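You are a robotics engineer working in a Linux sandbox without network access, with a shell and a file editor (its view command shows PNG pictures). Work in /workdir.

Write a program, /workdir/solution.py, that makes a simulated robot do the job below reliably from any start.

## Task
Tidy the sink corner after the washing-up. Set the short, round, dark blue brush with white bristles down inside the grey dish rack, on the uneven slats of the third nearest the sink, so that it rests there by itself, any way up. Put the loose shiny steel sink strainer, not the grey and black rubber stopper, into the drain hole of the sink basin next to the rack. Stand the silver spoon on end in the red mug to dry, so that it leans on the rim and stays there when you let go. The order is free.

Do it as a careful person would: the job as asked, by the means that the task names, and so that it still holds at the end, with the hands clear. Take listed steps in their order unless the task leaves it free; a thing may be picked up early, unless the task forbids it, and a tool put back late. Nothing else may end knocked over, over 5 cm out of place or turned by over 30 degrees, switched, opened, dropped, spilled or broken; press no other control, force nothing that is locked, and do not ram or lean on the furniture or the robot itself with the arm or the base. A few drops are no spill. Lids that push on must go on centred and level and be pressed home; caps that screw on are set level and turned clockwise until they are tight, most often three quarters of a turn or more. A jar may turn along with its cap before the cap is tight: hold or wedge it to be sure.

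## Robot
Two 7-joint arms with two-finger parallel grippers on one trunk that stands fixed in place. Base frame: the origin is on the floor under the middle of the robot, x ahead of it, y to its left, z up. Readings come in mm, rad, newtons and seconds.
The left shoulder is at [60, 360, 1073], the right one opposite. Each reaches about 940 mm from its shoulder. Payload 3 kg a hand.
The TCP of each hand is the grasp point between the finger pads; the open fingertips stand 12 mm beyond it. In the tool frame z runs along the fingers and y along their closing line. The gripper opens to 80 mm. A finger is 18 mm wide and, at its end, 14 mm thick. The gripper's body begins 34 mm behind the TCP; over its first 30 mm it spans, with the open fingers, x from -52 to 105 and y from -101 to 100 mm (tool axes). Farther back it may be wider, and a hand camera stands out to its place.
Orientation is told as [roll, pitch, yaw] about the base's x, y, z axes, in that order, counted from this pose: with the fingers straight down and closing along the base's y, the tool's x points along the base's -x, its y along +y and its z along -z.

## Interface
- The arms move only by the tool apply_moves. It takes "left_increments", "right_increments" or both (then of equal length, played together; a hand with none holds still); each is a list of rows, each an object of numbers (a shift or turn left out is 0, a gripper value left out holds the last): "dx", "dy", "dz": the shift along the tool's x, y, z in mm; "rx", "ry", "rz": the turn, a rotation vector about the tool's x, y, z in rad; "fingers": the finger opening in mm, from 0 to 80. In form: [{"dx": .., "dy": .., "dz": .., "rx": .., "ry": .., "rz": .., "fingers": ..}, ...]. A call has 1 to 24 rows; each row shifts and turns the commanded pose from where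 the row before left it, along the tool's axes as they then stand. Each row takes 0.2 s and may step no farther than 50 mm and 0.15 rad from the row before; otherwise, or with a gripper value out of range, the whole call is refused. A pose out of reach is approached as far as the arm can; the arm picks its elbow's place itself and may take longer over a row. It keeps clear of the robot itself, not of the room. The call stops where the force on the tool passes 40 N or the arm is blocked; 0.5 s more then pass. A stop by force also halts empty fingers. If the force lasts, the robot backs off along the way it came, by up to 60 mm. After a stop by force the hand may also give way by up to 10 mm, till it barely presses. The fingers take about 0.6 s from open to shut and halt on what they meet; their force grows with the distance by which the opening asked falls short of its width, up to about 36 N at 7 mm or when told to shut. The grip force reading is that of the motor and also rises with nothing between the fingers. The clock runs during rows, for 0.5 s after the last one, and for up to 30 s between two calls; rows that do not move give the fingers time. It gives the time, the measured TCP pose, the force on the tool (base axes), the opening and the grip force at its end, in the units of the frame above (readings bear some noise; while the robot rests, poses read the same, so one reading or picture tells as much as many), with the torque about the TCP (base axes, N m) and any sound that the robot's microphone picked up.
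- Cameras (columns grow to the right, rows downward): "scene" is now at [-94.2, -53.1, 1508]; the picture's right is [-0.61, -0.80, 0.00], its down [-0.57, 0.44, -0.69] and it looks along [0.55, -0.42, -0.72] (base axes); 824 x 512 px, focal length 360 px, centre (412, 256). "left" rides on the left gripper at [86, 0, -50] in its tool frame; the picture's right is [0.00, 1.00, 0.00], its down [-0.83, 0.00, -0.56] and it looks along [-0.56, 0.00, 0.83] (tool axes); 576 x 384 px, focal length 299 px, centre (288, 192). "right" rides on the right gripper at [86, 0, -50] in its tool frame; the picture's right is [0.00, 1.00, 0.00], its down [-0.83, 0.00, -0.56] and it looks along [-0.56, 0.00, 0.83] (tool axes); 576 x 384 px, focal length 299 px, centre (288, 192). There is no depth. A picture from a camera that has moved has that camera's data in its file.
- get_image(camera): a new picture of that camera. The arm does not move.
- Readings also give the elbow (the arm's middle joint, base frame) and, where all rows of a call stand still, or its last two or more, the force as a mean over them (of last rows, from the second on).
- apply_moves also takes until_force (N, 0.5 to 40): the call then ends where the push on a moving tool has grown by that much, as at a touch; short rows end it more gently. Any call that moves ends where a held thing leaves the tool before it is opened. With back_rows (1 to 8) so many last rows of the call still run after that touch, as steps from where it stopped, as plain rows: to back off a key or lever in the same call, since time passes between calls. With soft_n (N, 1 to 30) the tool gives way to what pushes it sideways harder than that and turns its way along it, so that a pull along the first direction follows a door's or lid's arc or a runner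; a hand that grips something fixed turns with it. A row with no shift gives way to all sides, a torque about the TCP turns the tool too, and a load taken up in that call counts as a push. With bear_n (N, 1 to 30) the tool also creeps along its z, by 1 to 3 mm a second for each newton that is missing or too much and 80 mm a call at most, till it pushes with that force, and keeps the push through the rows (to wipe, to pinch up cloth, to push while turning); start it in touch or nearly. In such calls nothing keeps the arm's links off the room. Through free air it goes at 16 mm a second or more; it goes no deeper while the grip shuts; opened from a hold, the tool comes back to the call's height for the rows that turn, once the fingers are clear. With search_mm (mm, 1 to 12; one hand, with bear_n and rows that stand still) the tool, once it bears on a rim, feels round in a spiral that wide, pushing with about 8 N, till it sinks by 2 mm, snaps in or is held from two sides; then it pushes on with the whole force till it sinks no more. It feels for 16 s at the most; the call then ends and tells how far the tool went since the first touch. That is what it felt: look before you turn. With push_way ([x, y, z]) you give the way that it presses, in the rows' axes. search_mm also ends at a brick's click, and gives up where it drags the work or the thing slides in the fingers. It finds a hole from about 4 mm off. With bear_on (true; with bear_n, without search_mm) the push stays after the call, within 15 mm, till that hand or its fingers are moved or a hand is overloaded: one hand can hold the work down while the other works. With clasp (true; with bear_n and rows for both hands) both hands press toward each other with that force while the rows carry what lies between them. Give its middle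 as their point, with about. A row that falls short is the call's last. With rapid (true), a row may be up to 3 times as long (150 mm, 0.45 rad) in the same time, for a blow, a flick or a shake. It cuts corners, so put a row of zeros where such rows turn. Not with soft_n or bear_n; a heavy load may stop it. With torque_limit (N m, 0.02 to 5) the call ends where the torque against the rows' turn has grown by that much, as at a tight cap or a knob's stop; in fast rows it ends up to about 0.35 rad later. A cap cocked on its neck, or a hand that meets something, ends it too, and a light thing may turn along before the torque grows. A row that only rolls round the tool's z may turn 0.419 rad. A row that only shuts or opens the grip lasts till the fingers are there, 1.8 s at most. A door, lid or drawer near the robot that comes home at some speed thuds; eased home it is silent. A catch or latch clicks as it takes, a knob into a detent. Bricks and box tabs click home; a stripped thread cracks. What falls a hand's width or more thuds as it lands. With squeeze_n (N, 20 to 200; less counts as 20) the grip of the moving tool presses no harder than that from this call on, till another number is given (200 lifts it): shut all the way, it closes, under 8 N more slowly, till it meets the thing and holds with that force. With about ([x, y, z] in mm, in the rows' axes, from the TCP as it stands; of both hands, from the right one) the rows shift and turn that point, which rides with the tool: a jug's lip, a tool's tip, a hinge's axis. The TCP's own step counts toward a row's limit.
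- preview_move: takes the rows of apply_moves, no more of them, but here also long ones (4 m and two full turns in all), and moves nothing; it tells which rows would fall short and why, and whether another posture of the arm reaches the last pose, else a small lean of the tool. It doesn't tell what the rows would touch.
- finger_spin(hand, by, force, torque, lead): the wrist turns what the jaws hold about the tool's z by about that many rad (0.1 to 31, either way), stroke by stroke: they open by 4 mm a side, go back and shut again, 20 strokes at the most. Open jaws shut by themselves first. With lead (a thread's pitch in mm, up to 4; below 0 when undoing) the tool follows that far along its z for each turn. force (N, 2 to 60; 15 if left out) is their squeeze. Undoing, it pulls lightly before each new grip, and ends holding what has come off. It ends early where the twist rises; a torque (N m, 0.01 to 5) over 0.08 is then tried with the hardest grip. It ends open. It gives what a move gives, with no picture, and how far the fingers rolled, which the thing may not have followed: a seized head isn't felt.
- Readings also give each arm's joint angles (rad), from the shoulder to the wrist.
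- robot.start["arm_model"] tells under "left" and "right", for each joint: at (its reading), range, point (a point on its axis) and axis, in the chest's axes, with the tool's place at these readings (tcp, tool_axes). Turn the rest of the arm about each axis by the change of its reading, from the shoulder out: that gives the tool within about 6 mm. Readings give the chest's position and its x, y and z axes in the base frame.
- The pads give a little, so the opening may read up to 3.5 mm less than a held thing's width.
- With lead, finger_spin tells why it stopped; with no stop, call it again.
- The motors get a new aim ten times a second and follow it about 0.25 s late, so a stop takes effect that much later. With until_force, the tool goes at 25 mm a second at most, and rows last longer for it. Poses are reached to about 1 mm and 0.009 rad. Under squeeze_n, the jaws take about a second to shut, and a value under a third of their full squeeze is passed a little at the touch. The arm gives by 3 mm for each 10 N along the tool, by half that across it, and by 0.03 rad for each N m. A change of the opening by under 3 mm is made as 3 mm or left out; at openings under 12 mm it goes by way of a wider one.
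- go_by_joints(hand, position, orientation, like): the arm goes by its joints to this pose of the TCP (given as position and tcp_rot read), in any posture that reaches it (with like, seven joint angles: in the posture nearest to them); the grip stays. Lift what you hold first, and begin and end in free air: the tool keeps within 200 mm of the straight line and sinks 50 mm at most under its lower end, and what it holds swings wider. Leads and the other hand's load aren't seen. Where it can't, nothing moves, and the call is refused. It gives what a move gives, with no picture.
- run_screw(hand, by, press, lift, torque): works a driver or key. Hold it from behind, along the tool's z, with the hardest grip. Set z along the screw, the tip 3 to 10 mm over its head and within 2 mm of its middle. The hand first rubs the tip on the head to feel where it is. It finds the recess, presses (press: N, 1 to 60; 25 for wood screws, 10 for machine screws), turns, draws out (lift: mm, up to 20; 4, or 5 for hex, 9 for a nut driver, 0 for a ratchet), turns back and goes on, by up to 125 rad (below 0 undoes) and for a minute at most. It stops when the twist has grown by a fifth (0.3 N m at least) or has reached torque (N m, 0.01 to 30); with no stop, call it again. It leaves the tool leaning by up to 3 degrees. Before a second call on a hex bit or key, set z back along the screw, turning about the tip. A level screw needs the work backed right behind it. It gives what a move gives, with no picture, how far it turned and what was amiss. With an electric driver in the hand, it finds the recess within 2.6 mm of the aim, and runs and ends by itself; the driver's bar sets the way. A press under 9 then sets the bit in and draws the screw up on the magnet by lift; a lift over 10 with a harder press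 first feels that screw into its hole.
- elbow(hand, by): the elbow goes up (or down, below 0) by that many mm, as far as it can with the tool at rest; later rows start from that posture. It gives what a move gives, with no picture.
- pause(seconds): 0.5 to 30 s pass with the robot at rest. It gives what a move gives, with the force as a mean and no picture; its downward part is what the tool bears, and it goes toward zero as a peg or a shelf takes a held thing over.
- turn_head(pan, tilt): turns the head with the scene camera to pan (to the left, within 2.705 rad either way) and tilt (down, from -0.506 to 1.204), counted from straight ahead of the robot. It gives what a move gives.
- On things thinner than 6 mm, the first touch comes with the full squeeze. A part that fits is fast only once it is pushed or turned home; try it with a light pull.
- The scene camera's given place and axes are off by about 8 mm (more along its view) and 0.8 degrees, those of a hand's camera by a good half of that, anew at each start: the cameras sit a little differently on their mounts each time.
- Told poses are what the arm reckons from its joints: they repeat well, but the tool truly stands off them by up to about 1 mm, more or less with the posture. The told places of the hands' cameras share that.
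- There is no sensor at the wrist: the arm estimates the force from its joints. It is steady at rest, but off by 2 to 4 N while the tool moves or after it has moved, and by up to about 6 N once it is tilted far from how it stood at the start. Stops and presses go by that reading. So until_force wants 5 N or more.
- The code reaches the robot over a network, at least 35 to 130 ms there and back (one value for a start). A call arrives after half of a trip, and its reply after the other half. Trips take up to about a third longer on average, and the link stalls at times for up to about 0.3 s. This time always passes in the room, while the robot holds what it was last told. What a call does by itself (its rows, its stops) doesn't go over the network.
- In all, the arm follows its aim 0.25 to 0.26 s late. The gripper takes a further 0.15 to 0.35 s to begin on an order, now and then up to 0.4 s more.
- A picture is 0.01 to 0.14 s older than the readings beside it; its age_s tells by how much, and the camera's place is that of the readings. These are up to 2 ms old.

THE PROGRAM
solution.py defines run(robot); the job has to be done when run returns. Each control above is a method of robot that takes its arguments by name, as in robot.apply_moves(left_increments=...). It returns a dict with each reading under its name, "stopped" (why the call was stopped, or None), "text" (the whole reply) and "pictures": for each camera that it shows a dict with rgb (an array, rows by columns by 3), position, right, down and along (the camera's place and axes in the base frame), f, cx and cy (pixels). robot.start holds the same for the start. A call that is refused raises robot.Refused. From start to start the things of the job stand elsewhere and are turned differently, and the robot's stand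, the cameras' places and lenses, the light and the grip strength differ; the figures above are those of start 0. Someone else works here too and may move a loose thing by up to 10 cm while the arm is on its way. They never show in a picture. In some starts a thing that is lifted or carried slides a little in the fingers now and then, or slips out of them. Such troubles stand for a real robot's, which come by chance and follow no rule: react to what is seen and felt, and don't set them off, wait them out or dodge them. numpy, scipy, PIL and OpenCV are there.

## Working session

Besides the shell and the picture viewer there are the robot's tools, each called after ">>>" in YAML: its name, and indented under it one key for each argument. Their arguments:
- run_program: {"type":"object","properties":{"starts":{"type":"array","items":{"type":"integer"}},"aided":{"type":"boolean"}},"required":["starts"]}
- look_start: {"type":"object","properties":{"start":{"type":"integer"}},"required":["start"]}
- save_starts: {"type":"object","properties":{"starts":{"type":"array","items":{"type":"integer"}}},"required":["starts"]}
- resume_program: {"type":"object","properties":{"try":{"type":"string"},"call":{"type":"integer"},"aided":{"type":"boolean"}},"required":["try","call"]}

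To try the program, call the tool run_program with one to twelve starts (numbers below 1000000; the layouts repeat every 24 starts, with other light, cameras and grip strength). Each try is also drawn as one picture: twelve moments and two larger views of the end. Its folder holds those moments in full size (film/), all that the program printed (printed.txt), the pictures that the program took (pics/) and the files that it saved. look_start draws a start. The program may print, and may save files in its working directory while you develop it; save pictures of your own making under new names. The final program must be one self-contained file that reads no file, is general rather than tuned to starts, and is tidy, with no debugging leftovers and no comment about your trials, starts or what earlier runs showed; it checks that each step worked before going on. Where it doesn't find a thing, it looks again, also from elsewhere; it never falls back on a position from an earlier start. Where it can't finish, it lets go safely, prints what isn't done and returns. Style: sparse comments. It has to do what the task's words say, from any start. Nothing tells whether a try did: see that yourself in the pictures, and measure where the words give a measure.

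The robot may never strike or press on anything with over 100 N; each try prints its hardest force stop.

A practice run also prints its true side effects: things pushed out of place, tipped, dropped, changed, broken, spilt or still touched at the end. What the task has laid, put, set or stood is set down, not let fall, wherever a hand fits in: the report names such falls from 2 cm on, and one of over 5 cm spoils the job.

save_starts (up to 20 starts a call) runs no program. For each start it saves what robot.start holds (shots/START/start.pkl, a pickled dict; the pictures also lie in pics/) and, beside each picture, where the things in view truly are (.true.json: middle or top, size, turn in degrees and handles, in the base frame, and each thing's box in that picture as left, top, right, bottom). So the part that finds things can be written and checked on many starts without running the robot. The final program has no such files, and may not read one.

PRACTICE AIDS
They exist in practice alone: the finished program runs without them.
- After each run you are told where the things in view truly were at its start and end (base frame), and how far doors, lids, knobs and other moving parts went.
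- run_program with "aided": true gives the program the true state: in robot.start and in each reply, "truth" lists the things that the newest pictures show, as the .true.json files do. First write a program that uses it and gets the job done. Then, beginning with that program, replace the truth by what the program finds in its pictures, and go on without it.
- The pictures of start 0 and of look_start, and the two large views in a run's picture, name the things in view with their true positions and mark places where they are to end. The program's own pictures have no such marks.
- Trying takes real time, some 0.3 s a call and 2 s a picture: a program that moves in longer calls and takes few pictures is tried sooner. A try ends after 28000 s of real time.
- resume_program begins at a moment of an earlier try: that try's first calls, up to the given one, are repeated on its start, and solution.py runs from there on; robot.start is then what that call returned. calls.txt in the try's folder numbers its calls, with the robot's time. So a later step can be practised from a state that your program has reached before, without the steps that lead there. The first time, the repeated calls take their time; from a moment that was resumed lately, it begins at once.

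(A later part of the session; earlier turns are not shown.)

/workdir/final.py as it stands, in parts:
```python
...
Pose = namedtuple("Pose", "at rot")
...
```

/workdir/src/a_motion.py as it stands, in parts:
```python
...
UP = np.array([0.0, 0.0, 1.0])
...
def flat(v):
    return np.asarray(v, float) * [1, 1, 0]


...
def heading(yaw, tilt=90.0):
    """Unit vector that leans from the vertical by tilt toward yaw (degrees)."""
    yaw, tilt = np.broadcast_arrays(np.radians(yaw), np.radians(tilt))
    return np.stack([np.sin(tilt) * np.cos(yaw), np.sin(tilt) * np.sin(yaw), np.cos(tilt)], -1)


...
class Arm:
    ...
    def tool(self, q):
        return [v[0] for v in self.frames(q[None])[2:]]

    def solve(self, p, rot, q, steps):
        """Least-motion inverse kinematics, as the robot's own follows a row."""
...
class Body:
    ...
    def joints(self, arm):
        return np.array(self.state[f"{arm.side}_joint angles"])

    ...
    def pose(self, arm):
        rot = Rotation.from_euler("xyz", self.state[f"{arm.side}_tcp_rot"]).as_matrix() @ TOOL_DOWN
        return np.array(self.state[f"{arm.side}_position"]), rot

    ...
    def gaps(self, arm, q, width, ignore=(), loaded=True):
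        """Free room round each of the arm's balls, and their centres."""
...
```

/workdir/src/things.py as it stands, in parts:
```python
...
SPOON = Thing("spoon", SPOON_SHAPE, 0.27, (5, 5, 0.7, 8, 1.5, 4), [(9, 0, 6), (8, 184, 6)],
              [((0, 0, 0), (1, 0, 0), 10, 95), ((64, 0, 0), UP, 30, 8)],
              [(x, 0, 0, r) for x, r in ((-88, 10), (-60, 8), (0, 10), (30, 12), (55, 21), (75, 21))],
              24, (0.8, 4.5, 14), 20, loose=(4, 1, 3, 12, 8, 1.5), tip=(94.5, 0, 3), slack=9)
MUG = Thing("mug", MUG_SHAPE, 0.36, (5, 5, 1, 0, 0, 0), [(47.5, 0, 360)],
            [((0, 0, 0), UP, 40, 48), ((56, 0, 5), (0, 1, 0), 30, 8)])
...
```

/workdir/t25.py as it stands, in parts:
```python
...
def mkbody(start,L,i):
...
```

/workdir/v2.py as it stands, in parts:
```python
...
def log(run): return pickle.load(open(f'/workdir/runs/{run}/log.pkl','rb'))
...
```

```bash
cd /workdir && cat devlog.py build.py rep.py ed.py v2.py t25.py; ls runs | tail -30; ls shots | wc -l
```

```text
# ---- development logging
import pickle,time,traceback
np.set_printoptions(suppress=True,precision=1,linewidth=170)
LOG=[]; HOPS=[]; TR={}; J=[]; OUT=open('dev.txt','w')
def say(*a): print(f"{J[0].body.state['t']:.0f}" if J else '',*a,file=OUT,flush=True)
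NAMES={'brush':'palm brush','strainer':'basket strainer','spoon':'spoon','mug':'mug','stopper':'disposer stopper'}
def true(th):
    name=NAMES[th.name]
    if name not in TR: return None
    t=TR[name]; C=np.array(t['centre'])
    if name=='palm brush':
        a=heading(t['yaw']-90) if 60<t['tilt']<120 else UP*(-1 if t['tilt']<60 else 1)
        bt=TR.get('brush soap button')
        if bt and 40<np.linalg.norm(C-bt['centre'])<55: a=unit(C-bt['centre'])
        return Pose(C,aim(UP,a))
    if name=='basket strainer': return Pose(C,aim(UP,unit(np.array(t['handles'][0])-C)))
    if name=='mug': return Pose(C-18.5*heading(t['yaw']),turn(UP,t['yaw']))
    if name=='spoon':
        x=unit(C-t['handles'][0]); return Pose(C,aim(np.array([1.,0,0]),x))
    return Pose(C,np.eye(3))
def err(th,p):
    T=true(th)
    if T is None: return ''
    k=0 if th in (SPOON,MUG) else 2
    return f"err {p.at-T.at} {angle(p.rot[:,k],T.rot[:,k]):.0f}d"
def wrap(owner,name,after):
    f=getattr(owner,name) if not isinstance(owner,dict) else owner[name]
    def g(*a,**k):
        t=time.process_time()
        try: r=f(*a,**k)
        except Trouble as e:
            if name in('call','confirm','check_grip','route','move'): say('TROUBLE',name,str(e)[:160],'w',J[0].arm and J[0].body.width(J[0].arm))
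            raise
        after(r,time.process_time()-t,*a,**k); return r
    g.__name__=name
    if isinstance(owner,dict): owner[name]=g
    else: setattr(owner,name,g)
def truth(r):
    if 'truth' in r: TR.update({t['name']+('' if 'centre' in t else '_top'):t for t in r['truth']})
def a_call(r,t,s,control,**k):
    truth(r)
    if control=='go_by_joints':
        q=np.array(r[k['hand']+'_joint angles']); HOPS.append((s.state['t'],k['like'],q))
        if np.abs(q-k['like']).max()>0.15 and abs(q[1])>.2 or np.abs(q-k['like'])[[1,3,4,5,6]].max()>.14: say('DEVIATES',np.round(k['like'],2).tolist(),np.round(q-k['like'],2).tolist())
    if 'leant' in r.get('text',''): say('LEANT',[l for l in r['text'].splitlines() if 'leant' in l])
    if r.get('stopped') and 'until_force' not in k: say('stopped',control,r['stopped'][:150])
wrap(Body,'call',a_call)
def a_pic(r,t,s,cam):
    st=[f.name for f in traceback.extract_stack() if f.name not in('g','picture','view','views','run','attempt','<module>','_run')][-4:]
    r.index=len(LOG)
    LOG.append(dict(tag=' '.join(st[:-1]),cam=cam,pic=r.data,mount=s.mounts.get(cam,np.zeros(6)),known=dict(TR),state={k:v for k,v in s.body.state.items() if k.startswith(('left_','right_','t')) and k not in('truth','text')},load=J[0].load and (J[0].load.thing.name,tuple(J[0].load.held)),places={t.name:tuple(p[:2]) for t,p in J[0].places.items()},drain=J[0].room and J[0].room.drain))
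wrap(Eyes,'picture',a_pic)
wrap(Eyes,'calibrate',lambda r,t,s,arm:say('mount',arm.side,len(r),s.mounts[arm.side]))
wrap(Job,'find_kitchen',lambda r,t,s:say('kitchen',s.room.drain))
def a_search(r,t,shape,P,*a,**k):
    for n in ('KITCHEN','DRAIN','RACK'):
        if shape is globals()[n+'_SHAPE']: say(n,[p.index for p in P],r[0].at,round(r[0].score,2),[round(float(f.score),2) for f in r if np.linalg.norm(f.at-r[0].at)>(40 if n[0]=='K' else 8)][:1],f'{t:.1f}s')
wrap(globals(),'search',a_search)
wrap(Job,'seek',lambda r,t,s,th,P,m,h:say('seek',th.name,[p.index for p in P],(r.at-s.room.drain).round(),'tilt',angle(r.rot[:,2],UP).round(),round(r.score,2),err(th,r),f'{t:.1f}s'))
def a_refine(r,t,shape,P,pose,spread,reaches):
    if tuple(reaches)==(1.5,.8): say('  confirm',P[0].index,round(r.score,2),np.linalg.norm(r.at-pose.at).round(1))
wrap(globals(),'refine',a_refine)
for n in ('confirm','check_grip'): wrap(Job,n,lambda *a,**k:0)
wrap(Body,'move',lambda *a,**k:0)
def a_route(r,t,s,arm,goal):
    if r[1].min()<15 or t>3: say('  ROUTE',r[1][[0,-1]],r[1].min().round(),f'{t:.1f}s')
wrap(Body,'route',a_route)
for n in ('brush_grasp','brush_set_down','strainer_grasp','strainer_set_down','spoon_grasp','spoon_set_down'):
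    wrap(globals(),n,lambda r,t,b,arm,*a,n=n,**k:say(' ',n,arm.side[0],*((r.x[:4],'gap',round(r.gap,1),'cost',round(r.cost,1)) if r else ['NONE']),k or ''))
def a_load(r,t,s):
    th,g,h=s.load; p,R=s.body.pose(s.arm); say('  load',len(LOG)-1,'CHANGED' if r else '',h.at,'w',s.body.width(s.arm),err(th,Pose(p+R@h.at,R@h.rot)) if th.loose else '')
wrap(Job,'check_load',a_load)
wrap(Job,'lower',lambda r,t,s,*a:say('  lowered',round(r,1),'w',s.body.width(s.arm)))
wrap(Job,'feel_for_hole',lambda r,t,s,plan:say('  FELT',s.body.pose(s.arm)[0]-plan.poses[0][0]))
wrap(Job,'mug_seen_by_head',lambda r,t,s,P:say('  head',P.index,r.at-s.places[MUG].at,round(r.score,2)))
_init=Job.__init__
def init(s,robot): _init(s,robot); J[:]=[s]; truth(robot.start)
Job.__init__=init
_run=run
def run(robot):
    try: _run(robot)
    finally:
        say('end'); pickle.dump(dict(log=LOG,hops=HOPS,D=J[0].room and J[0].room.drain),open('log.pkl','wb'))
import sys
src=''.join(open(f'/workdir/src/{f}.py').read() for f in ('a_motion','b_vision','things','c_job','d_job'))
open('/workdir/final.py','w').write(src)
if len(sys.argv)>1 and sys.argv[1]=='dev': src+=open('/workdir/devlog.py').read()
open('/workdir/solution.py','w').write(src)
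print([i+1 for i,l in enumerate(open('/workdir/final.py')) if len(l)>121], len(src.splitlines()))
import sys,glob,re
for f in sorted(glob.glob(f'/workdir/runs/{sys.argv[1]}*/dev.txt')):
    n=k0=0; print("==",f.split('/')[-2])
    for l in open(f):
        w=l.split()
        keep=any(k in l for k in("TROUBLE","stopped go",'CHANGED','ROUTE','DEVIATES' if sys.argv[1]>'029' else 'xx','LEANT','FELT','NONE'))
        m=re.search(r'err \[(.*?)\] (\d+)d',l)
        if m:
            e=[float(x) for x in m.group(1).split()]
            if 'seek' in l and len(re.search(r'\[(.*?)\]',l).group(1).split())==2 and (max(map(abs,e))>3.2 or int(m.group(2))>6): keep=True
            if 'load' in l and (max(map(abs,e))>4 or int(m.group(2))>6): keep=True
        m=re.search(r'cost ([\d.]+)',l)
        if m and float(m.group(1))>25 and 'spoon' not in l: keep=True
        m=re.search(r'lowered (\S+)',l)
        if m and abs(float(m.group(1)))>5: keep=True
        n+=keep and "seek" in l
        if 'NONE' in l: k0=globals().get('k0',0)+1; keep=k0<5
        if keep and ("seek" not in l or n<5): print(l.rstrip().replace("; the commanded pose is now the measured one","")[:150])
def sub(path,*pairs):
    path='/workdir/'+path; s=open(path).read()
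    for a,b in pairs:
        if isinstance(a,tuple):
            i=s.index(a[0]); j=s.index(a[1],i) if a[1] else len(s); s=s[:i]+b+s[j:]
        else:
            assert a in s,(path,a); s=s.replace(a,b)
    open(path,'w').write(s)
import sys,pickle,time,glob,os
for f in ('a_motion','b_vision','things','c_job','d_job'): exec(open(f'/workdir/src/{f}.py').read())
np.set_printoptions(suppress=True,precision=1,linewidth=170)
def runs(pat): return sorted(os.path.basename(os.path.dirname(f)) for f in glob.glob(f'/workdir/runs/{pat}*/log.pkl'))
def log(run): return pickle.load(open(f'/workdir/runs/{run}/log.pkl','rb'))
def toolpose(e):
    s=e['state']; c=e['cam']; return np.array(s[c+'_position']),Rotation.from_euler('xyz',s[c+'_tcp_rot']).as_matrix()@TOOL_DOWN
def pic(L,i):
    e=L['log'][i]; c=e['cam']; m=e['mount'] if c=='scene' else [x['mount'] for x in L['log'] if x['cam']==c][-1]
    return Picture({k:(np.array(v) if isinstance(v,list) else v) for k,v in e['pic'].items()},m,finger_corners(*toolpose(e),e['state'][c+'_gripper_width']) if c!='scene' else ())
def tagged(L,w): return [i for i,e in enumerate(L['log']) if w in e['tag']]
def draw(P,shape=None,pose=None,scale=1.,g=.7,txt=''):
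    rgb=np.asarray(P.data['rgb']); im=cv2.resize((255*np.clip(rgb[:,:,::-1]/np.percentile(rgb,99.5),0,1)**g).astype(np.uint8),None,fx=scale,fy=scale,interpolation=cv2.INTER_CUBIC if scale>1 else cv2.INTER_AREA)
    if shape:
        for _,f,look in shape.seen(P.eye,pose[0][None],pose[1][None],True):
            for p in P.project(pose[0]+look.points@f[0].T)*scale:
                if np.abs(p).max()<5000: cv2.circle(im,(int(p[0]),int(p[1])),1,(0,255,0),-1)
    cv2.putText(im,txt,(3,12),0,.45,(0,255,255),1); return im
def overlay(P,shape,pose,half=70,size=288,g=.6,txt=''):
    pose=Pose(*pose[:2]); uv=P.project(pose.at); z=(pose.at-P.eye)@P.axes[:,2]; s=size/(2*half*P.f/max(z,60))
    M=np.array([[-s,0,size/2+s*(uv[0]-.5)],[0,-s,size/2+s*(uv[1]-.5)]])
    rgb=np.asarray(P.data['rgb']); im=cv2.warpAffine((255*np.clip(rgb[:,:,::-1]/np.percentile(rgb,99),0,1)**g).astype(np.uint8),M,(size,size),flags=cv2.INTER_CUBIC)
    for _,f,look in shape.seen(P.eye,pose.at[None],pose.rot[None],True) if shape else ():
        for p in (P.project(pose.at+look.points@f[0].T)-.5)@M[:,:2].T+M[:,2]:
            if 0<=p[0]<size-1 and 0<=p[1]<size-1: im[int(round(p[1])),int(round(p[0]))]=(0,255,0)
    cv2.putText(im,txt,(3,12),0,.4,(0,255,255),1)
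    return im
def sheet(ims,cols=6):
    ims=list(ims); h,w=ims[0].shape[:2]; ims=[cv2.resize(i,(w,h)) for i in ims]
    while len(ims)%cols: ims.append(ims[0]*0)
    cv2.imwrite('/tmp/a.png',np.vstack([np.hstack(ims[i:i+cols]) for i in range(0,len(ims),cols)]))
exec(open('/workdir/v2.py').read())
import types
def mkbody(start,L,i):
    st=pickle.load(open(f'/workdir/shots/{start%24}/start.pkl','rb'))
    rb=types.SimpleNamespace(start=st)
    b=Body(rb); b.state.update(L['log'][i]['state'])
    b.room=Room(L['D'])
    T={t.name:t for t in (BRUSH,STRAINER,SPOON,MUG,STOPPER)}
    pl={T[n]:Pose(*p) for n,p in L['log'][i]['places'].items()}
    for t,p in pl.items(): b.room.things[t]=t.solids(p)
    return b,pl
if __name__=='__main__':
    L=log('019_start56'); b,pl=mkbody(56,L,38)
    sp=pl[SPOON]; print(sp.at-b.room.drain,sp.rot, pl[MUG].at-b.room.drain, pl[MUG].rot[:,0])
    arm=b.arms['right']
    ahead=unit(flat(sp.rot[:,0]))
    for tilt in (0,10,20,32,42):
        side=np.cross(UP,ahead); along=turn(side,-tilt)@np.cross(side,ahead); rot=square(along,side*-1)
        low=np.abs(rot[2])@[9,22,12]; p=flat(sp.at+ahead*-32-8*along)+UP*(910+low+1)
        own=np.vstack([HAND_BALLS,FINGER_BALLS+[0,12,0,0]])
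        c=p+own[:,:3]@rot.T
        g=b.room.gap(c,[SPOON])-own[:,3]
        print(tilt,along,rot[:,0],g.round(0))
018_start62
019_start49
019_start52
019_start53
019_start54
019_start56
019_start57
019_start58
019_start62
020_start56
021_start56
022_start56
023_start56
024_start56
025_start53
026_start53
027_start53
028_start53
029_start100
029_start101
029_start102
029_start103
029_start104
029_start105
029_start106
029_start107
029_start108
029_start109
029_start110
029_start111
40
```

```bash
cd /workdir && cat runs/029_start103/dev.txt | cut -c1-230 | head -150; cat runs/029_start103/printed.txt
```

```text
7 KITCHEN [0, 1] [ 514.8 -342.4  913.5] 0.63 [0.5] 0.7s
7 kitchen [ 514.8 -342.4    0. ]
9 seek mug [2] [-208.  403.  957.] tilt 0.0 0.74 err [ 8.1  6.4 -0.2] 1d 0.3s
23 DEVIATES [0.69, -0.19, 0.34, 2.66, -0.59, -0.32, -3.14] [-0.12, -0.01, 0.1, -0.01, -0.06, -0.01, 0.07]
23 mount right 3 [ 3.9 -0.8 -0.9 -9.3  0.2 -1.2]
23 seek spoon [3, 4, 5] [-227.  576.  919.] tilt 1.0 0.32 err [ 1.4 -0.4 -0.3] 2d 1.6s
29 DEVIATES [-0.01, -0.03, -0.07, 2.82, -0.52, -0.07, -2.73] [-0.02, 0.0, 0.0, -0.01, -0.09, -0.0, 0.08]
34 DRAIN [6, 7] [ 509.1 -349.3  744.8] 0.46 [0.07] 0.5s
42 DEVIATES [0.44, 0.21, 0.62, 1.73, -0.81, 0.9, -2.93] [0.06, -0.01, -0.07, 0.0, 0.02, -0.01, -0.01]
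42 RACK [8, 9] [614.4 111.9 941.4] 0.42 [0.35] 1.1s
52 seek stopper [10, 11] [234. 173. 929.] tilt 2.0 0.74 err [ 0.6  0.2 -1.3] 2d 0.7s
52 seek brush [10, 11] [259.  49. 956.] tilt 90.0 0.78 err [ 0.9  1.5 -2. ] 1d 1.7s
52 seek strainer [10, 11] [263. -46. 950.] tilt 45.0 0.37 err [ 0.9 -0.7 -1.1] 1d 1.4s
64 seek brush [12, 13] [259.  49. 956.] tilt 90.0 0.77 err [ 0.8  1.8 -2.1] 1d 1.4s
64   brush_grasp r [25.1 17.1  0.3  1.7] gap 7.7 cost 4.3 
70   confirm 14 0.78 1.2
72   confirm 15 0.66 0.3
80   load 15  [ 8.9  0.  10.9] w 57.5 
80   brush_set_down r [   1.8 -166.1   -4.9   -0.2] gap 25.2 cost 1.4 
89   load 15  [ 8.9  0.  10.9] w 57.5 
91   load 15  [ 8.9  0.  10.9] w 57.5 
95   lowered -1.5 w 57.7
103 seek brush [16, 17] [ 97. 361. 970.] tilt 90.0 0.77 err [-0.6  1.2 -1. ] 1d 0.9s
112 seek strainer [18, 19] [262. -47. 951.] tilt 44.0 0.42 err [ 0.6 -0.8  0.2] 0d 1.8s
112   strainer_grasp r [-48.7  73.1   0.1  -0.8] gap 8.9 cost 6.8 
124   confirm 20 0.33 2.6
126   confirm 21 0.39 1.8
133   load 22  [18.8  0.  11. ] w 14.8 err [0.9 0.3 0.1] 1d
133   strainer_set_down r [97.5 20.  -0.4 -0.3] gap 9.1 cost 1.2 {'seat': np.False_}
138 DEVIATES [0.35, 0.21, -0.14, 2.03, 0.05, 1.16, -0.5] [-0.06, -0.0, 0.07, -0.0, -0.01, -0.0, 0.01]
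145   load 23  [18.8  0.  11. ] w 14.6 err [-0.2  1.2  0.7] 0d
148   load 24  [18.8  0.  11. ] w 14.6 err [-0.4  0.6  0.8] 2d
152   lowered 0.9 w 14.6
174 seek strainer [25, 26] [  1.   0. 755.] tilt 20.0 0.34 err [ 0.1 -0.3 -0.3] 1d 1.4s
174   strainer_grasp r [  0.  -89.6   0.1  -0.2] gap 10.6 cost 0.1 
179   confirm 27 0.39 1.4
181   confirm 28 0.35 0.9
188   load 29  [ 0.2 -0.  20.5] w 15.1 err [ 0.7 -0.5 -0.3] 2d
188   strainer_set_down r [144.7   0.   -0.3   0.6] gap 12.7 cost 0.4 {'seat': np.True_}
194   load 30  [ 0.2 -0.  20.5] w 15.1 err [ 0.3  0.5 -0.6] 0d
196   load 31  [ 0.2 -0.  20.5] w 15.1 err [ 0.1  0.5 -0.5] 2d
200   lowered -1.6 w 15.1
215 seek strainer [32, 33] [ -1.  -2. 735.] tilt 1.0 0.38 err [-0.3 -0.5  0. ] 1d 1.2s
234 mount left 3 [ 1.  -0.9  6.  -5.9  2.8 -4. ]
239 seek spoon [37, 38] [-222.  583.  919.] tilt 1.0 0.35 err [ 0.9 -0.6  0. ] 3d 0.7s
246 seek mug [39, 40] [-211.  402.  957.] tilt 0.0 0.5 err [-1.2 -1.2  0.4] 1d 0.8s
254   head 41 [ 9.9  6.6 -0.8] 0.8
254   spoon_grasp r [-22.9   1.6   1.2] gap 7.4 cost 28.0 
254   spoon_set_down r [ 171.9 -140.8   18.9] gap 8.1 cost 6.5 
254   spoon_grasp r [-30.6  15.1   0.8] gap 7.9 cost 4.8 
254   spoon_set_down r [98.5 -0.1 22. ] gap 12.4 cost 1.3 
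254   spoon_grasp l NONE 
254   spoon_grasp l NONE 
265   confirm 42 0.33 0.6
267   confirm 43 0.07 3.4
267 TROUBLE confirm the spoon is not where it was w 23.7
284 seek spoon [44, 45] [-167.  517.  918.] tilt 2.0 0.25 err [-7.8  5.1 -1.2] 4d 0.8s
295 seek spoon [46, 47] [-155.  512.  919.] tilt 154.0 0.37 err [ 3.9 -0.5 -0.1] 9d 0.7s
304 seek spoon [48, 49] [-159.  512.  919.] tilt 15.0 0.35 err [ 0.3 -0.4 -0.2] 1d 0.7s
308 seek mug [50, 51] [-211.  401.  958.] tilt 0.0 0.51 err [-1.  -1.6  0.6] 1d 0.5s
316   head 52 [ 9.7  7.  -0.9] 0.8
316   spoon_grasp r [-31.8  26.6  -0.7] gap 12.4 cost 10.1 
316   spoon_set_down r [-10.    1.4  22. ] gap 20.1 cost 0.9 
316   spoon_grasp r [-32.   31.9   0.1] gap 12.4 cost 1.1 
316   spoon_set_down r [41.1  0.6 22. ] gap 20.7 cost 1.0 
316   spoon_grasp l [-32.9  30.7   0.8] gap 7.0 cost 14.7 
316   spoon_set_down l [75.2 -0.3 22. ] gap 21.3 cost 0.7 
316   spoon_grasp l [-30.1  35.2  -0. ] gap 12.4 cost 3.8 
316   spoon_set_down l [-108.6   -0.4   22. ] gap 19.3 cost 0.9 
325 DEVIATES [0.38, -0.29, 0.1, 2.06, -0.51, 1.4, -0.79] [-0.05, 0.0, 0.05, -0.0, 0.01, -0.0, -0.01]
328   confirm 53 0.33 1.0
330   confirm 54 0.35 1.2
339   load 55  [26.9  0.  25.1] w 9.1 err [0.2 0.7 1.2] 2d
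339   spoon_set_down r [13.8 -2.2 22. ] gap 22.1 cost 0.9 
339   ROUTE [10.6 42.5] 11.0 1.6s
343 stopped go_by_joints stopped (right hand): the held thing left the tool; the commanded pose is now the measured one
345 TROUBLE check_grip the spoon has slipped out of the fingers w 23.9
353 seek spoon [56, 57] [-179.  535.  918.] tilt 163.0 0.26 err [ 0.8  0.5 -1.6] 5d 0.8s
360 seek spoon [58, 59] [-180.  535.  919.] tilt 168.0 0.24 err [ 0.2  0.9 -0.9] 4d 0.7s
376 seek spoon [60, 61] [-179.  535.  918.] tilt 171.0 0.25 err [ 0.8  1.1 -1.7] 5d 1.4s
384 seek spoon [62, 63] [-177.  532.  919.] tilt 180.0 0.22 err [ 2.8 -2.3 -1.2] 2d 0.8s
393 seek spoon [64, 65] [-184.  538.  917.] tilt 174.0 0.2 err [-3.9  3.7 -3.3] 9d 0.7s
399 seek spoon [66, 67] [-177.  532.  918.] tilt 179.0 0.17 err [ 3.5 -2.7 -1.6] 3d 1.4s
405 DEVIATES [0.87, -0.23, -0.46, 2.23, -0.2, 0.7, -1.68] [-0.07, 0.01, 0.06, 0.0, 0.03, -0.0, -0.01]
405 seek spoon [68, 69] [164. 394. 949.] tilt 176.0 0.2 err [ 344.3 -140.7   29. ] 125d 1.2s
412 seek spoon [70, 71] [ 81. 449. 947.] tilt 162.0 0.23 err [261.6 -85.   27.1] 140d 0.5s
421 seek spoon [72, 73] [158. 393. 949.] tilt 176.0 0.17 err [ 338.4 -141.4   28.6] 124d 0.6s
427 seek spoon [74, 75] [-119.  750.  918.] tilt 157.0 0.21 err [ 61.3 215.5  -2.5] 54d 1.2s
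432 seek spoon [76, 77] [-61. 705. 917.] tilt 176.0 0.19 err [119.2 170.9  -3.3] 125d 0.8s
443 seek spoon [78, 79] [-207.  658.  917.] tilt 156.0 0.18 err [-27.2 123.2  -2.7] 53d 0.8s
453 seek spoon [80, 81] [-227.  140.  921.] tilt 166.0 0.19 err [ -46.7 -394.4    1.3] 137d 1.1s
463 DEVIATES [-0.06, -0.21, 0.02, 2.65, 0.29, 0.95, 1.05] [0.05, -0.0, -0.05, -0.0, -0.01, 0.0, 0.01]
464 seek spoon [82, 83] [ -87. -159.  766.] tilt 10.0 0.16 err [  93.6 -692.9 -153.8] 141d 1.3s
477 seek spoon [84, 85] [160. 197. 922.] tilt 174.0 0.17 err [ 339.8 -337.2    1.9] 22d 1.2s
485 seek spoon [86, 87] [-179.  533.  919.] tilt 175.0 0.29 err [ 0.8 -1.1 -1.1] 0d 0.7s
492 seek mug [88, 89] [-211.  401.  958.] tilt 0.0 0.5 err [-0.3 -1.6  0.7] 1d 0.5s
501   head 90 [ 8.9  6.9 -1. ] 0.8
501   spoon_grasp r [-32.6  28.    5.8] gap 9.0 cost 15.5 
501   spoon_set_down r [-45.2  -0.4  22. ] gap 12.4 cost 1.2 
501   spoon_grasp r [-31.9  30.6   0.1] gap 8.0 cost 1.4 
501   spoon_set_down r [-46.1   0.3  21.9] gap 12.0 cost 1.2 
501   spoon_grasp l [-28.2   1.6  -3.7] gap 11.3 cost 26.6 
501   spoon_set_down l [-111.7  -18.1   16.6] gap 11.6 cost 2.8 
501   spoon_grasp l [-27.6  33.5  -0.1] gap 7.5 cost 8.2 
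501   spoon_set_down l [65.8 -0.4 22. ] gap 14.4 cost 1.2 
517   confirm 91 0.29 0.7
519   confirm 92 0.29 1.5
529   load 93  [27.2 -0.  24.7] w 9.9 err [ 1.2 -0.9 -0.9] 1d
529   spoon_set_down r [35.  -2.3 19.8] gap 11.9 cost 1.4 
539   load 94  [27.2 -0.  24.7] w 9.9 err [-0.6 -0.6 -1.2] 2d
539   head 95 [ 0.2  0.1 -0.3] 0.8
541   load 96  [27.2 -0.  24.7] w 9.9 err [-1.8 -0.5 -1.7] 2d
541   head 97 [ 0.7 -0.  -1.2] 0.72
546   lowered -2.4 w 9.9
566 seek mug [98, 99] [-211.  402.  958.] tilt 0.0 0.48 err [-0.9 -1.4  0.5] 1d 0.3s
566 seek spoon [98, 99] [-183.  420.  997.] tilt 62.0 0.38 err [-0.6 -1.4 -1.7] 1d 1.2s
575 end
spoon: the spoon is not where it was
spoon: stopped (right hand): the held thing left the tool; the commanded pose is now the measured one
spoon: the spoon has slipped out of the fingers
spoon: the spoon was not found
Done.
```

```bash
cd /workdir && cat > t34.py <<'E'
exec(open('t25.py').read().split("if __name__")[0])
L=log('029_start103')
for i,e in enumerate(L['log']):
    if i>=84:
        k=e['known']; print(i,e['tag'][-30:],e['cam'],round(e['state']['t']),[ (n,k[n].get('centre') or k[n].get('top')) for n in k if 'palm' in n or 'rack' in n])
b,pl=mkbody(103,L,89)
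for t,like,q in L['hops']:
    if t>480: 
        arm=b.arms['right']
        g,c=b.gaps(arm,np.array([like,q]),24,[SPOON],False)
        print(round(t),np.round(q,2).tolist(),g.min(1),g.argmin(1),arm.tool(np.array(q))[0]-b.room.drain)
E
python t34.py; grep -n "" runs/029_start103/calls.txt | tail -60 | cut -c1-140
```

```text
84 spoon find look_at right 473 [('palm brush', [607.0, 11.0, 971.0]), ('dish rack_top', [619.0, 14.0, 941.0]), ('dish rack', [639.0, 114.0, 979.0]), ('rack cutlery cup', [812.0, -8.0, 969.0])]
85 spoon find look_at right 477 [('palm brush', [607.0, 11.0, 971.0]), ('dish rack_top', [619.0, 14.0, 941.0]), ('dish rack', [639.0, 114.0, 979.0]), ('rack cutlery cup', [812.0, -8.0, 969.0])]
86 find inspect look_at right 482 [('palm brush', [607.0, 11.0, 971.0]), ('dish rack_top', [619.0, 14.0, 941.0]), ('dish rack', [639.0, 114.0, 979.0]), ('rack cutlery cup', [812.0, -8.0, 969.0])]
87 find inspect look_at right 485 [('palm brush', [607.0, 11.0, 971.0]), ('dish rack_top', [619.0, 14.0, 941.0]), ('dish rack', [639.0, 114.0, 979.0]), ('rack cutlery cup', [812.0, -8.0, 969.0])]
88 find inspect look_at right 489 [('palm brush', [607.0, 11.0, 971.0]), ('dish rack_top', [619.0, 14.0, 941.0]), ('dish rack', [639.0, 114.0, 979.0]), ('rack cutlery cup', [812.0, -8.0, 969.0])]
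89 find inspect look_at right 492 [('palm brush', [607.0, 11.0, 971.0]), ('dish rack_top', [619.0, 14.0, 941.0]), ('dish rack', [639.0, 114.0, 979.0]), ('rack cutlery cup', [812.0, -8.0, 969.0])]
90 spoon aim_head_at_mug glance scene 501 [('palm brush', [607.0, 11.0, 971.0]), ('dish rack_top', [619.0, 14.0, 941.0]), ('dish rack', [639.0, 114.0, 979.0]), ('rack cutlery cup', [812.0, -8.0, 969.0])]
91 spoon pick confirm right 517 [('palm brush', [607.0, 11.0, 971.0]), ('dish rack_top', [619.0, 14.0, 941.0]), ('dish rack', [639.0, 114.0, 979.0]), ('rack cutlery cup', [812.0, -8.0, 969.0])]
92 spoon pick confirm right 519 [('palm brush', [607.0, 11.0, 971.0]), ('dish rack_top', [619.0, 14.0, 941.0]), ('dish rack', [639.0, 114.0, 979.0]), ('rack cutlery cup', [812.0, -8.0, 969.0])]
93 spoon pick check_load right 529 [('palm brush', [607.0, 11.0, 971.0]), ('dish rack_top', [619.0, 14.0, 941.0]), ('dish rack', [639.0, 114.0, 979.0]), ('rack cutlery cup', [812.0, -8.0, 969.0])]
94 spoon put check_load right 539 [('palm brush', [607.0, 11.0, 971.0]), ('dish rack_top', [619.0, 14.0, 941.0]), ('dish rack', [639.0, 114.0, 979.0]), ('rack cutlery cup', [812.0, -8.0, 969.0])]
95 spoon put mug_moved scene 539 [('palm brush', [607.0, 11.0, 971.0]), ('dish rack_top', [619.0, 14.0, 941.0]), ('dish rack', [639.0, 114.0, 979.0]), ('rack cutlery cup', [812.0, -8.0, 969.0])]
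96 spoon put check_load right 541 [('palm brush', [607.0, 11.0, 971.0]), ('dish rack_top', [619.0, 14.0, 941.0]), ('dish rack', [639.0, 114.0, 979.0]), ('rack cutlery cup', [812.0, -8.0, 969.0])]
97 spoon put mug_moved scene 541 [('palm brush', [607.0, 11.0, 971.0]), ('dish rack_top', [619.0, 14.0, 941.0]), ('dish rack', [639.0, 114.0, 979.0]), ('rack cutlery cup', [812.0, -8.0, 969.0])]
98 find inspect look_at right 562 [('palm brush', [752.0, 12.0, 971.0]), ('dish rack_top', [621.0, 14.0, 941.0]), ('dish rack', [642.0, 115.0, 979.0]), ('rack cutlery cup', [812.0, -8.0, 969.0])]
99 find inspect look_at right 566 [('palm brush', [752.0, 12.0, 971.0]), ('dish rack_top', [622.0, 15.0, 941.0]), ('dish rack', [642.0, 115.0, 979.0]), ('rack cutlery cup', [812.0, -8.0, 969.0])]
481 [0.1, 0.33, 0.97, 1.85, -0.99, 1.24, -1.64] [53.  53.4] [48 48] [ -13.   443.3 1078.2]
482 [0.21, 0.3, 1.2, 1.98, -0.95, 1.23, -1.23] [73.4 73.5] [38 38] [-214.1  531.9 1059.3]
485 [0.06, 0.17, 1.33, 2.11, -0.8, 1.17, -0.01] [59.3 58.6] [45 45] [-240.6  498.4 1048.6]
489 [0.04, 0.1, 1.31, 1.94, -0.53, 1.6, -0.74] [80.2 79.1] [10 10] [-236.7  436.8 1107.4]
492 [0.11, 0.28, 1.42, 1.92, -0.84, 1.62, -1.78] [55.3 55.1] [38 38] [-249.7  480.6 1109.1]
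494 [-0.08, -0.04, 1.01, 2.06, -0.61, 1.63, -1.48] [75.1 75.1] [30 30] [ -86.7  276.9 1107.7]
496 [-0.26, -0.36, 0.6, 2.19, -0.39, 1.64, -1.2] [66.1 66.5] [32 32] [ -65.4   46.9 1161.8]
498 [-0.36, -0.54, 0.25, 2.28, -0.26, 1.59, -0.96] [101.2 101.9] [38 38] [-108.9 -102.6 1189.7]
499 [-0.57, -0.72, -0.18, 2.39, -0.12, 1.47, -0.7] [95.6 96.1] [3 3] [-219.7 -255.4 1200.6]
510 [-0.06, -0.46, 0.08, 2.06, -0.29, 1.54, -0.69] [76.1 76. ] [30 30] [ -40.2  -58.2 1265.6]
512 [0.1, -0.32, 0.18, 1.96, -0.35, 1.54, -0.7] [59.5 59. ] [32 32] [  -1.2   54.5 1258.5]
514 [0.36, 0.09, 0.49, 1.75, -0.51, 1.56, -0.71] [137.8 137.5] [44 44] [ -15.7  328.9 1161. ]
516 [0.83, 0.45, 0.53, 1.56, -0.64, 1.57, -0.74] [76.8 77.1] [12 12] [-180.5  543.4 1047.5]
517 [0.87, 0.49, 0.55, 1.54, -0.65, 1.57, -0.74] [55.6 55.9] [12 12] [-202.9  559.6 1036.7]
533 [0.69, 0.63, 0.62, 1.38, -0.32, 1.63, -1.08] [40.4 41.2] [32 32] [-181.4  556.9 1015.7]
534 [0.52, 0.8, 0.78, 1.13, -0.09, 1.87, -1.5] [46.4 46.5] [34 34] [-164.7  548.3 1056.7]
536 [0.35, 0.94, 0.87, 0.91, 0.1, 2.27, -1.78] [47.9 48.6] [34 34] [-114.9  463.9 1112.8]
537 [0.32, 0.96, 0.92, 0.87, 0.16, 2.4, -1.84] [65.6 65.8] [34 34] [-117.9  440.6 1142.7]
538 [0.34, 1.01, 1.01, 0.86, 0.25, 2.56, -1.94] [73.5 74.1] [34 34] [-156.6  430.3 1168.1]
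539 [0.36, 1.04, 1.04, 0.86, 0.28, 2.6, -1.96] [78.8 78.7] [34 34] [-169.3  430.2 1172. ]
557 [0.32, 1.0, 1.13, 0.88, 0.15, 2.51, -1.62] [104.3 104.3] [34 34] [-166.3  437.5 1184.6]
559 [0.39, 0.76, 1.01, 1.04, -0.09, 2.35, -0.79] [123.2 124.1] [32 32] [-190.3  456.9 1172.5]
561 [0.42, 0.63, 0.97, 1.21, -0.38, 2.19, 0.02] [129.  129.1] [48 48] [-171.6  458.8 1144. ]
562 [0.44, 0.6, 0.92, 1.23, -0.37, 2.16, 0.05] [127.7 127.6] [44 44] [-168.1  458.3 1141.5]
565 [0.58, 0.63, 0.96, 1.21, -0.47, 2.17, 1.02] [65.5 65.1] [43 43] [-225.5  497.7 1140.6]
566 [0.6, 0.64, 0.92, 1.22, -0.48, 2.19, 1.1] [68.2 68. ] [43 43] [-222.5  492.2 1131.7]
569 [0.5, 0.36, 0.65, 1.4, -0.45, 2.08, 0.84] [146.8 147.1] [31 31] [-119.5  398.7 1168.1]
571 [0.24, 0.07, 0.51, 1.63, -0.44, 1.97, 0.57] [174.9 176.3] [44 44] [ -36.8  234.4 1214.2]
572 [0.17, -0.31, 0.05, 1.92, -0.4, 1.81, 0.2] [70.1 69.7] [36 36] [ -42.2   -7.6 1259.3]
574 [0.0, -0.68, -0.31, 2.22, -0.38, 1.66, -0.16] [175.5 172.9] [3 3] [-157.1 -198.6 1242.6]
575 [-0.08, -0.86, -0.49, 2.36, -0.36, 1.58, -0.34] [168.1 169. ] [8 8] [-223.9 -251.4 1208.6]
312:312 481.0 s go_by_joints
313:313 482.4 s go_by_joints
314:314 482.6 s get_image
315:315 485.3 s go_by_joints
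316:316 485.4 s get_image
317:317 488.9 s go_by_joints
318:318 489.1 s get_image
319:319 491.5 s go_by_joints
320:320 491.7 s get_image
321:321 494.2 s go_by_joints
322:322 496.4 s go_by_joints
323:323 497.9 s go_by_joints
324:324 499.4 s go_by_joints
325:325 500.6 s turn_head
326:326 500.8 s get_image
327:327 508.2 s apply_moves
328:328 510.5 s go_by_joints
329:329 512.4 s go_by_joints
330:330 513.9 s go_by_joints
331:331 515.5 s go_by_joints
332:332 516.6 s go_by_joints
333:333 516.7 s get_image
334:334 519.2 s apply_moves
335:335 519.4 s get_image
336:336 523.3 s apply_moves
337:337 524.2 s apply_moves
338:338 526.1 s apply_moves
339:339 527.1 s apply_moves
340:340 528.6 s apply_moves
341:341 528.8 s get_image
342:342 532.7 s go_by_joints
343:343 534.2 s go_by_joints
344:344 535.6 s go_by_joints
345:345 536.7 s go_by_joints
346:346 537.7 s go_by_joints
347:347 538.6 s go_by_joints
348:348 538.8 s get_image
349:349 539.0 s get_image
350:350 541.0 s apply_moves
351:351 541.1 s get_image
352:352 541.4 s get_image
353:353 546.4 s apply_moves
354:354 548.0 s apply_moves
355:355 549.5 s apply_moves
356:356 550.8 s apply_moves
357:357 552.8 s apply_moves
358:358 555.1 s apply_moves
359:359 557.2 s go_by_joints
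360:360 559.2 s go_by_joints
361:361 561.1 s go_by_joints
362:362 562.2 s go_by_joints
363:363 562.4 s get_image
364:364 565.3 s go_by_joints
365:365 566.2 s go_by_joints
366:366 566.4 s get_image
367:367 569.4 s go_by_joints
368:368 570.8 s go_by_joints
369:369 572.3 s go_by_joints
370:370 573.7 s go_by_joints
371:371 574.9 s go_by_joints
```

```bash
cd /workdir && cat > t34.py <<'E'
exec(open('t25.py').read().split("if __name__")[0])
L=log('029_start103')
b,pl=mkbody(103,L,96)
arm=b.arms['right']; q=b.joints(arm); print(q.round(2).tolist()); p,R=b.pose(arm); print(p-b.room.drain,R.round(2).tolist())
held=Pose(*L['log'][96]['load'][1]); mug=pl[MUG]
out,up=heading(35.),heading(35.,19.8)
tip=flat(mug.at)-14*out+UP*918
p0=tip-R@(held.at+held.rot@SPOON.tip)-2.4*UP
path=[p+(p0-p)*k for k in np.linspace(0,1,6)]+[p0-R[:,2]*k for k in (15,30,45)]+[p0-R[:,2]*45+UP*k for k in (20,45,70)]
qq=q[None]
for x in path:
    qq,ok=arm.solve(x[None],R[None],qq,6)
    g,c=b.gaps(arm,qq,24,[SPOON],False)
    j=g[0].argsort()[:3]
    print(x-b.room.drain,ok,qq[0].round(2).tolist(),j,g[0,j],c[0,j[0]]-b.room.rack)
E
python t34.py
```

```text
[0.31, 1.05, 1.02, 1.02, 0.16, 2.49, -2.09]
[-170.   429.9 1107.4] [[0.2, 0.54, -0.82], [0.11, -0.84, -0.53], [-0.97, 0.01, -0.22]]
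[-170.   429.9 1107.4] [ True] [0.31, 1.05, 1.03, 1.02, 0.16, 2.49, -2.09] [34 35 40] [24.8 57.3 79.7] [-203.9   13.8 1036.5]
[-171.7  428.7 1093. ] [ True] [0.29, 1.05, 1.02, 1.06, 0.14, 2.46, -2.12] [34 35 40] [19.1 45.2 65.5] [-205.6   12.5 1022.1]
[-173.3  427.4 1078.6] [ True] [0.28, 1.06, 1.02, 1.1, 0.11, 2.43, -2.15] [34 35 40] [18.2 34.4 51.2] [-207.2   11.2 1007.7]
[-175.   426.1 1064.3] [ True] [0.27, 1.06, 1.01, 1.14, 0.09, 2.4, -2.17] [34 35 40] [19.9 26.1 37. ] [-208.9   10.   993.3]
[-176.7  424.8 1049.9] [ True] [0.26, 1.07, 1.01, 1.17, 0.07, 2.37, -2.19] [34 35 40] [21.6 22.1 23. ] [-210.6    8.7  979. ]
[-178.4  423.6 1035.5] [ True] [0.26, 1.07, 1.0, 1.2, 0.06, 2.35, -2.21] [40 41 49] [ 9.2 12.5 17.8] [-180.5   29.6 1063.8]
[-166.1  431.5 1038.9] [ True] [0.31, 1.12, 0.99, 1.07, 0.05, 2.41, -2.2] [35 34 40] [10.8 11.  11.2] [-191.8   21.3 1004.1]
[-153.9  439.5 1042.2] [ True] [0.37, 1.17, 0.98, 0.91, 0.04, 2.48, -2.18] [35 34 40] [-1.5 -1.2 14.5] [-179.5   29.3 1007.5]
[-141.6  447.5 1045.6] [ True] [0.49, 1.26, 0.97, 0.66, 0.03, 2.6, -2.16] [34 35 40] [-13.5 -10.1  17.9] [-175.5   31.4  974.7]
[-141.6  447.5 1065.6] [ True] [0.51, 1.27, 0.97, 0.58, 0.06, 2.66, -2.12] [34 35 40] [-13.5   9.9  37.9] [-175.5   31.4  994.7]
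[-141.6  447.5 1090.6] [False] [0.56, 1.3, 1.02, 0.44, 0.09, 2.74, -2.03] [34 35 40] [-6.7 34.4 62.4] [-176.9   29.9 1019.2]
[-141.6  447.5 1115.6] [False] [0.6, 1.32, 1.09, 0.35, 0.1, 2.79, -1.93] [34 35 40] [14.1 56.3 84.2] [-179.7   25.9 1041. ]
```

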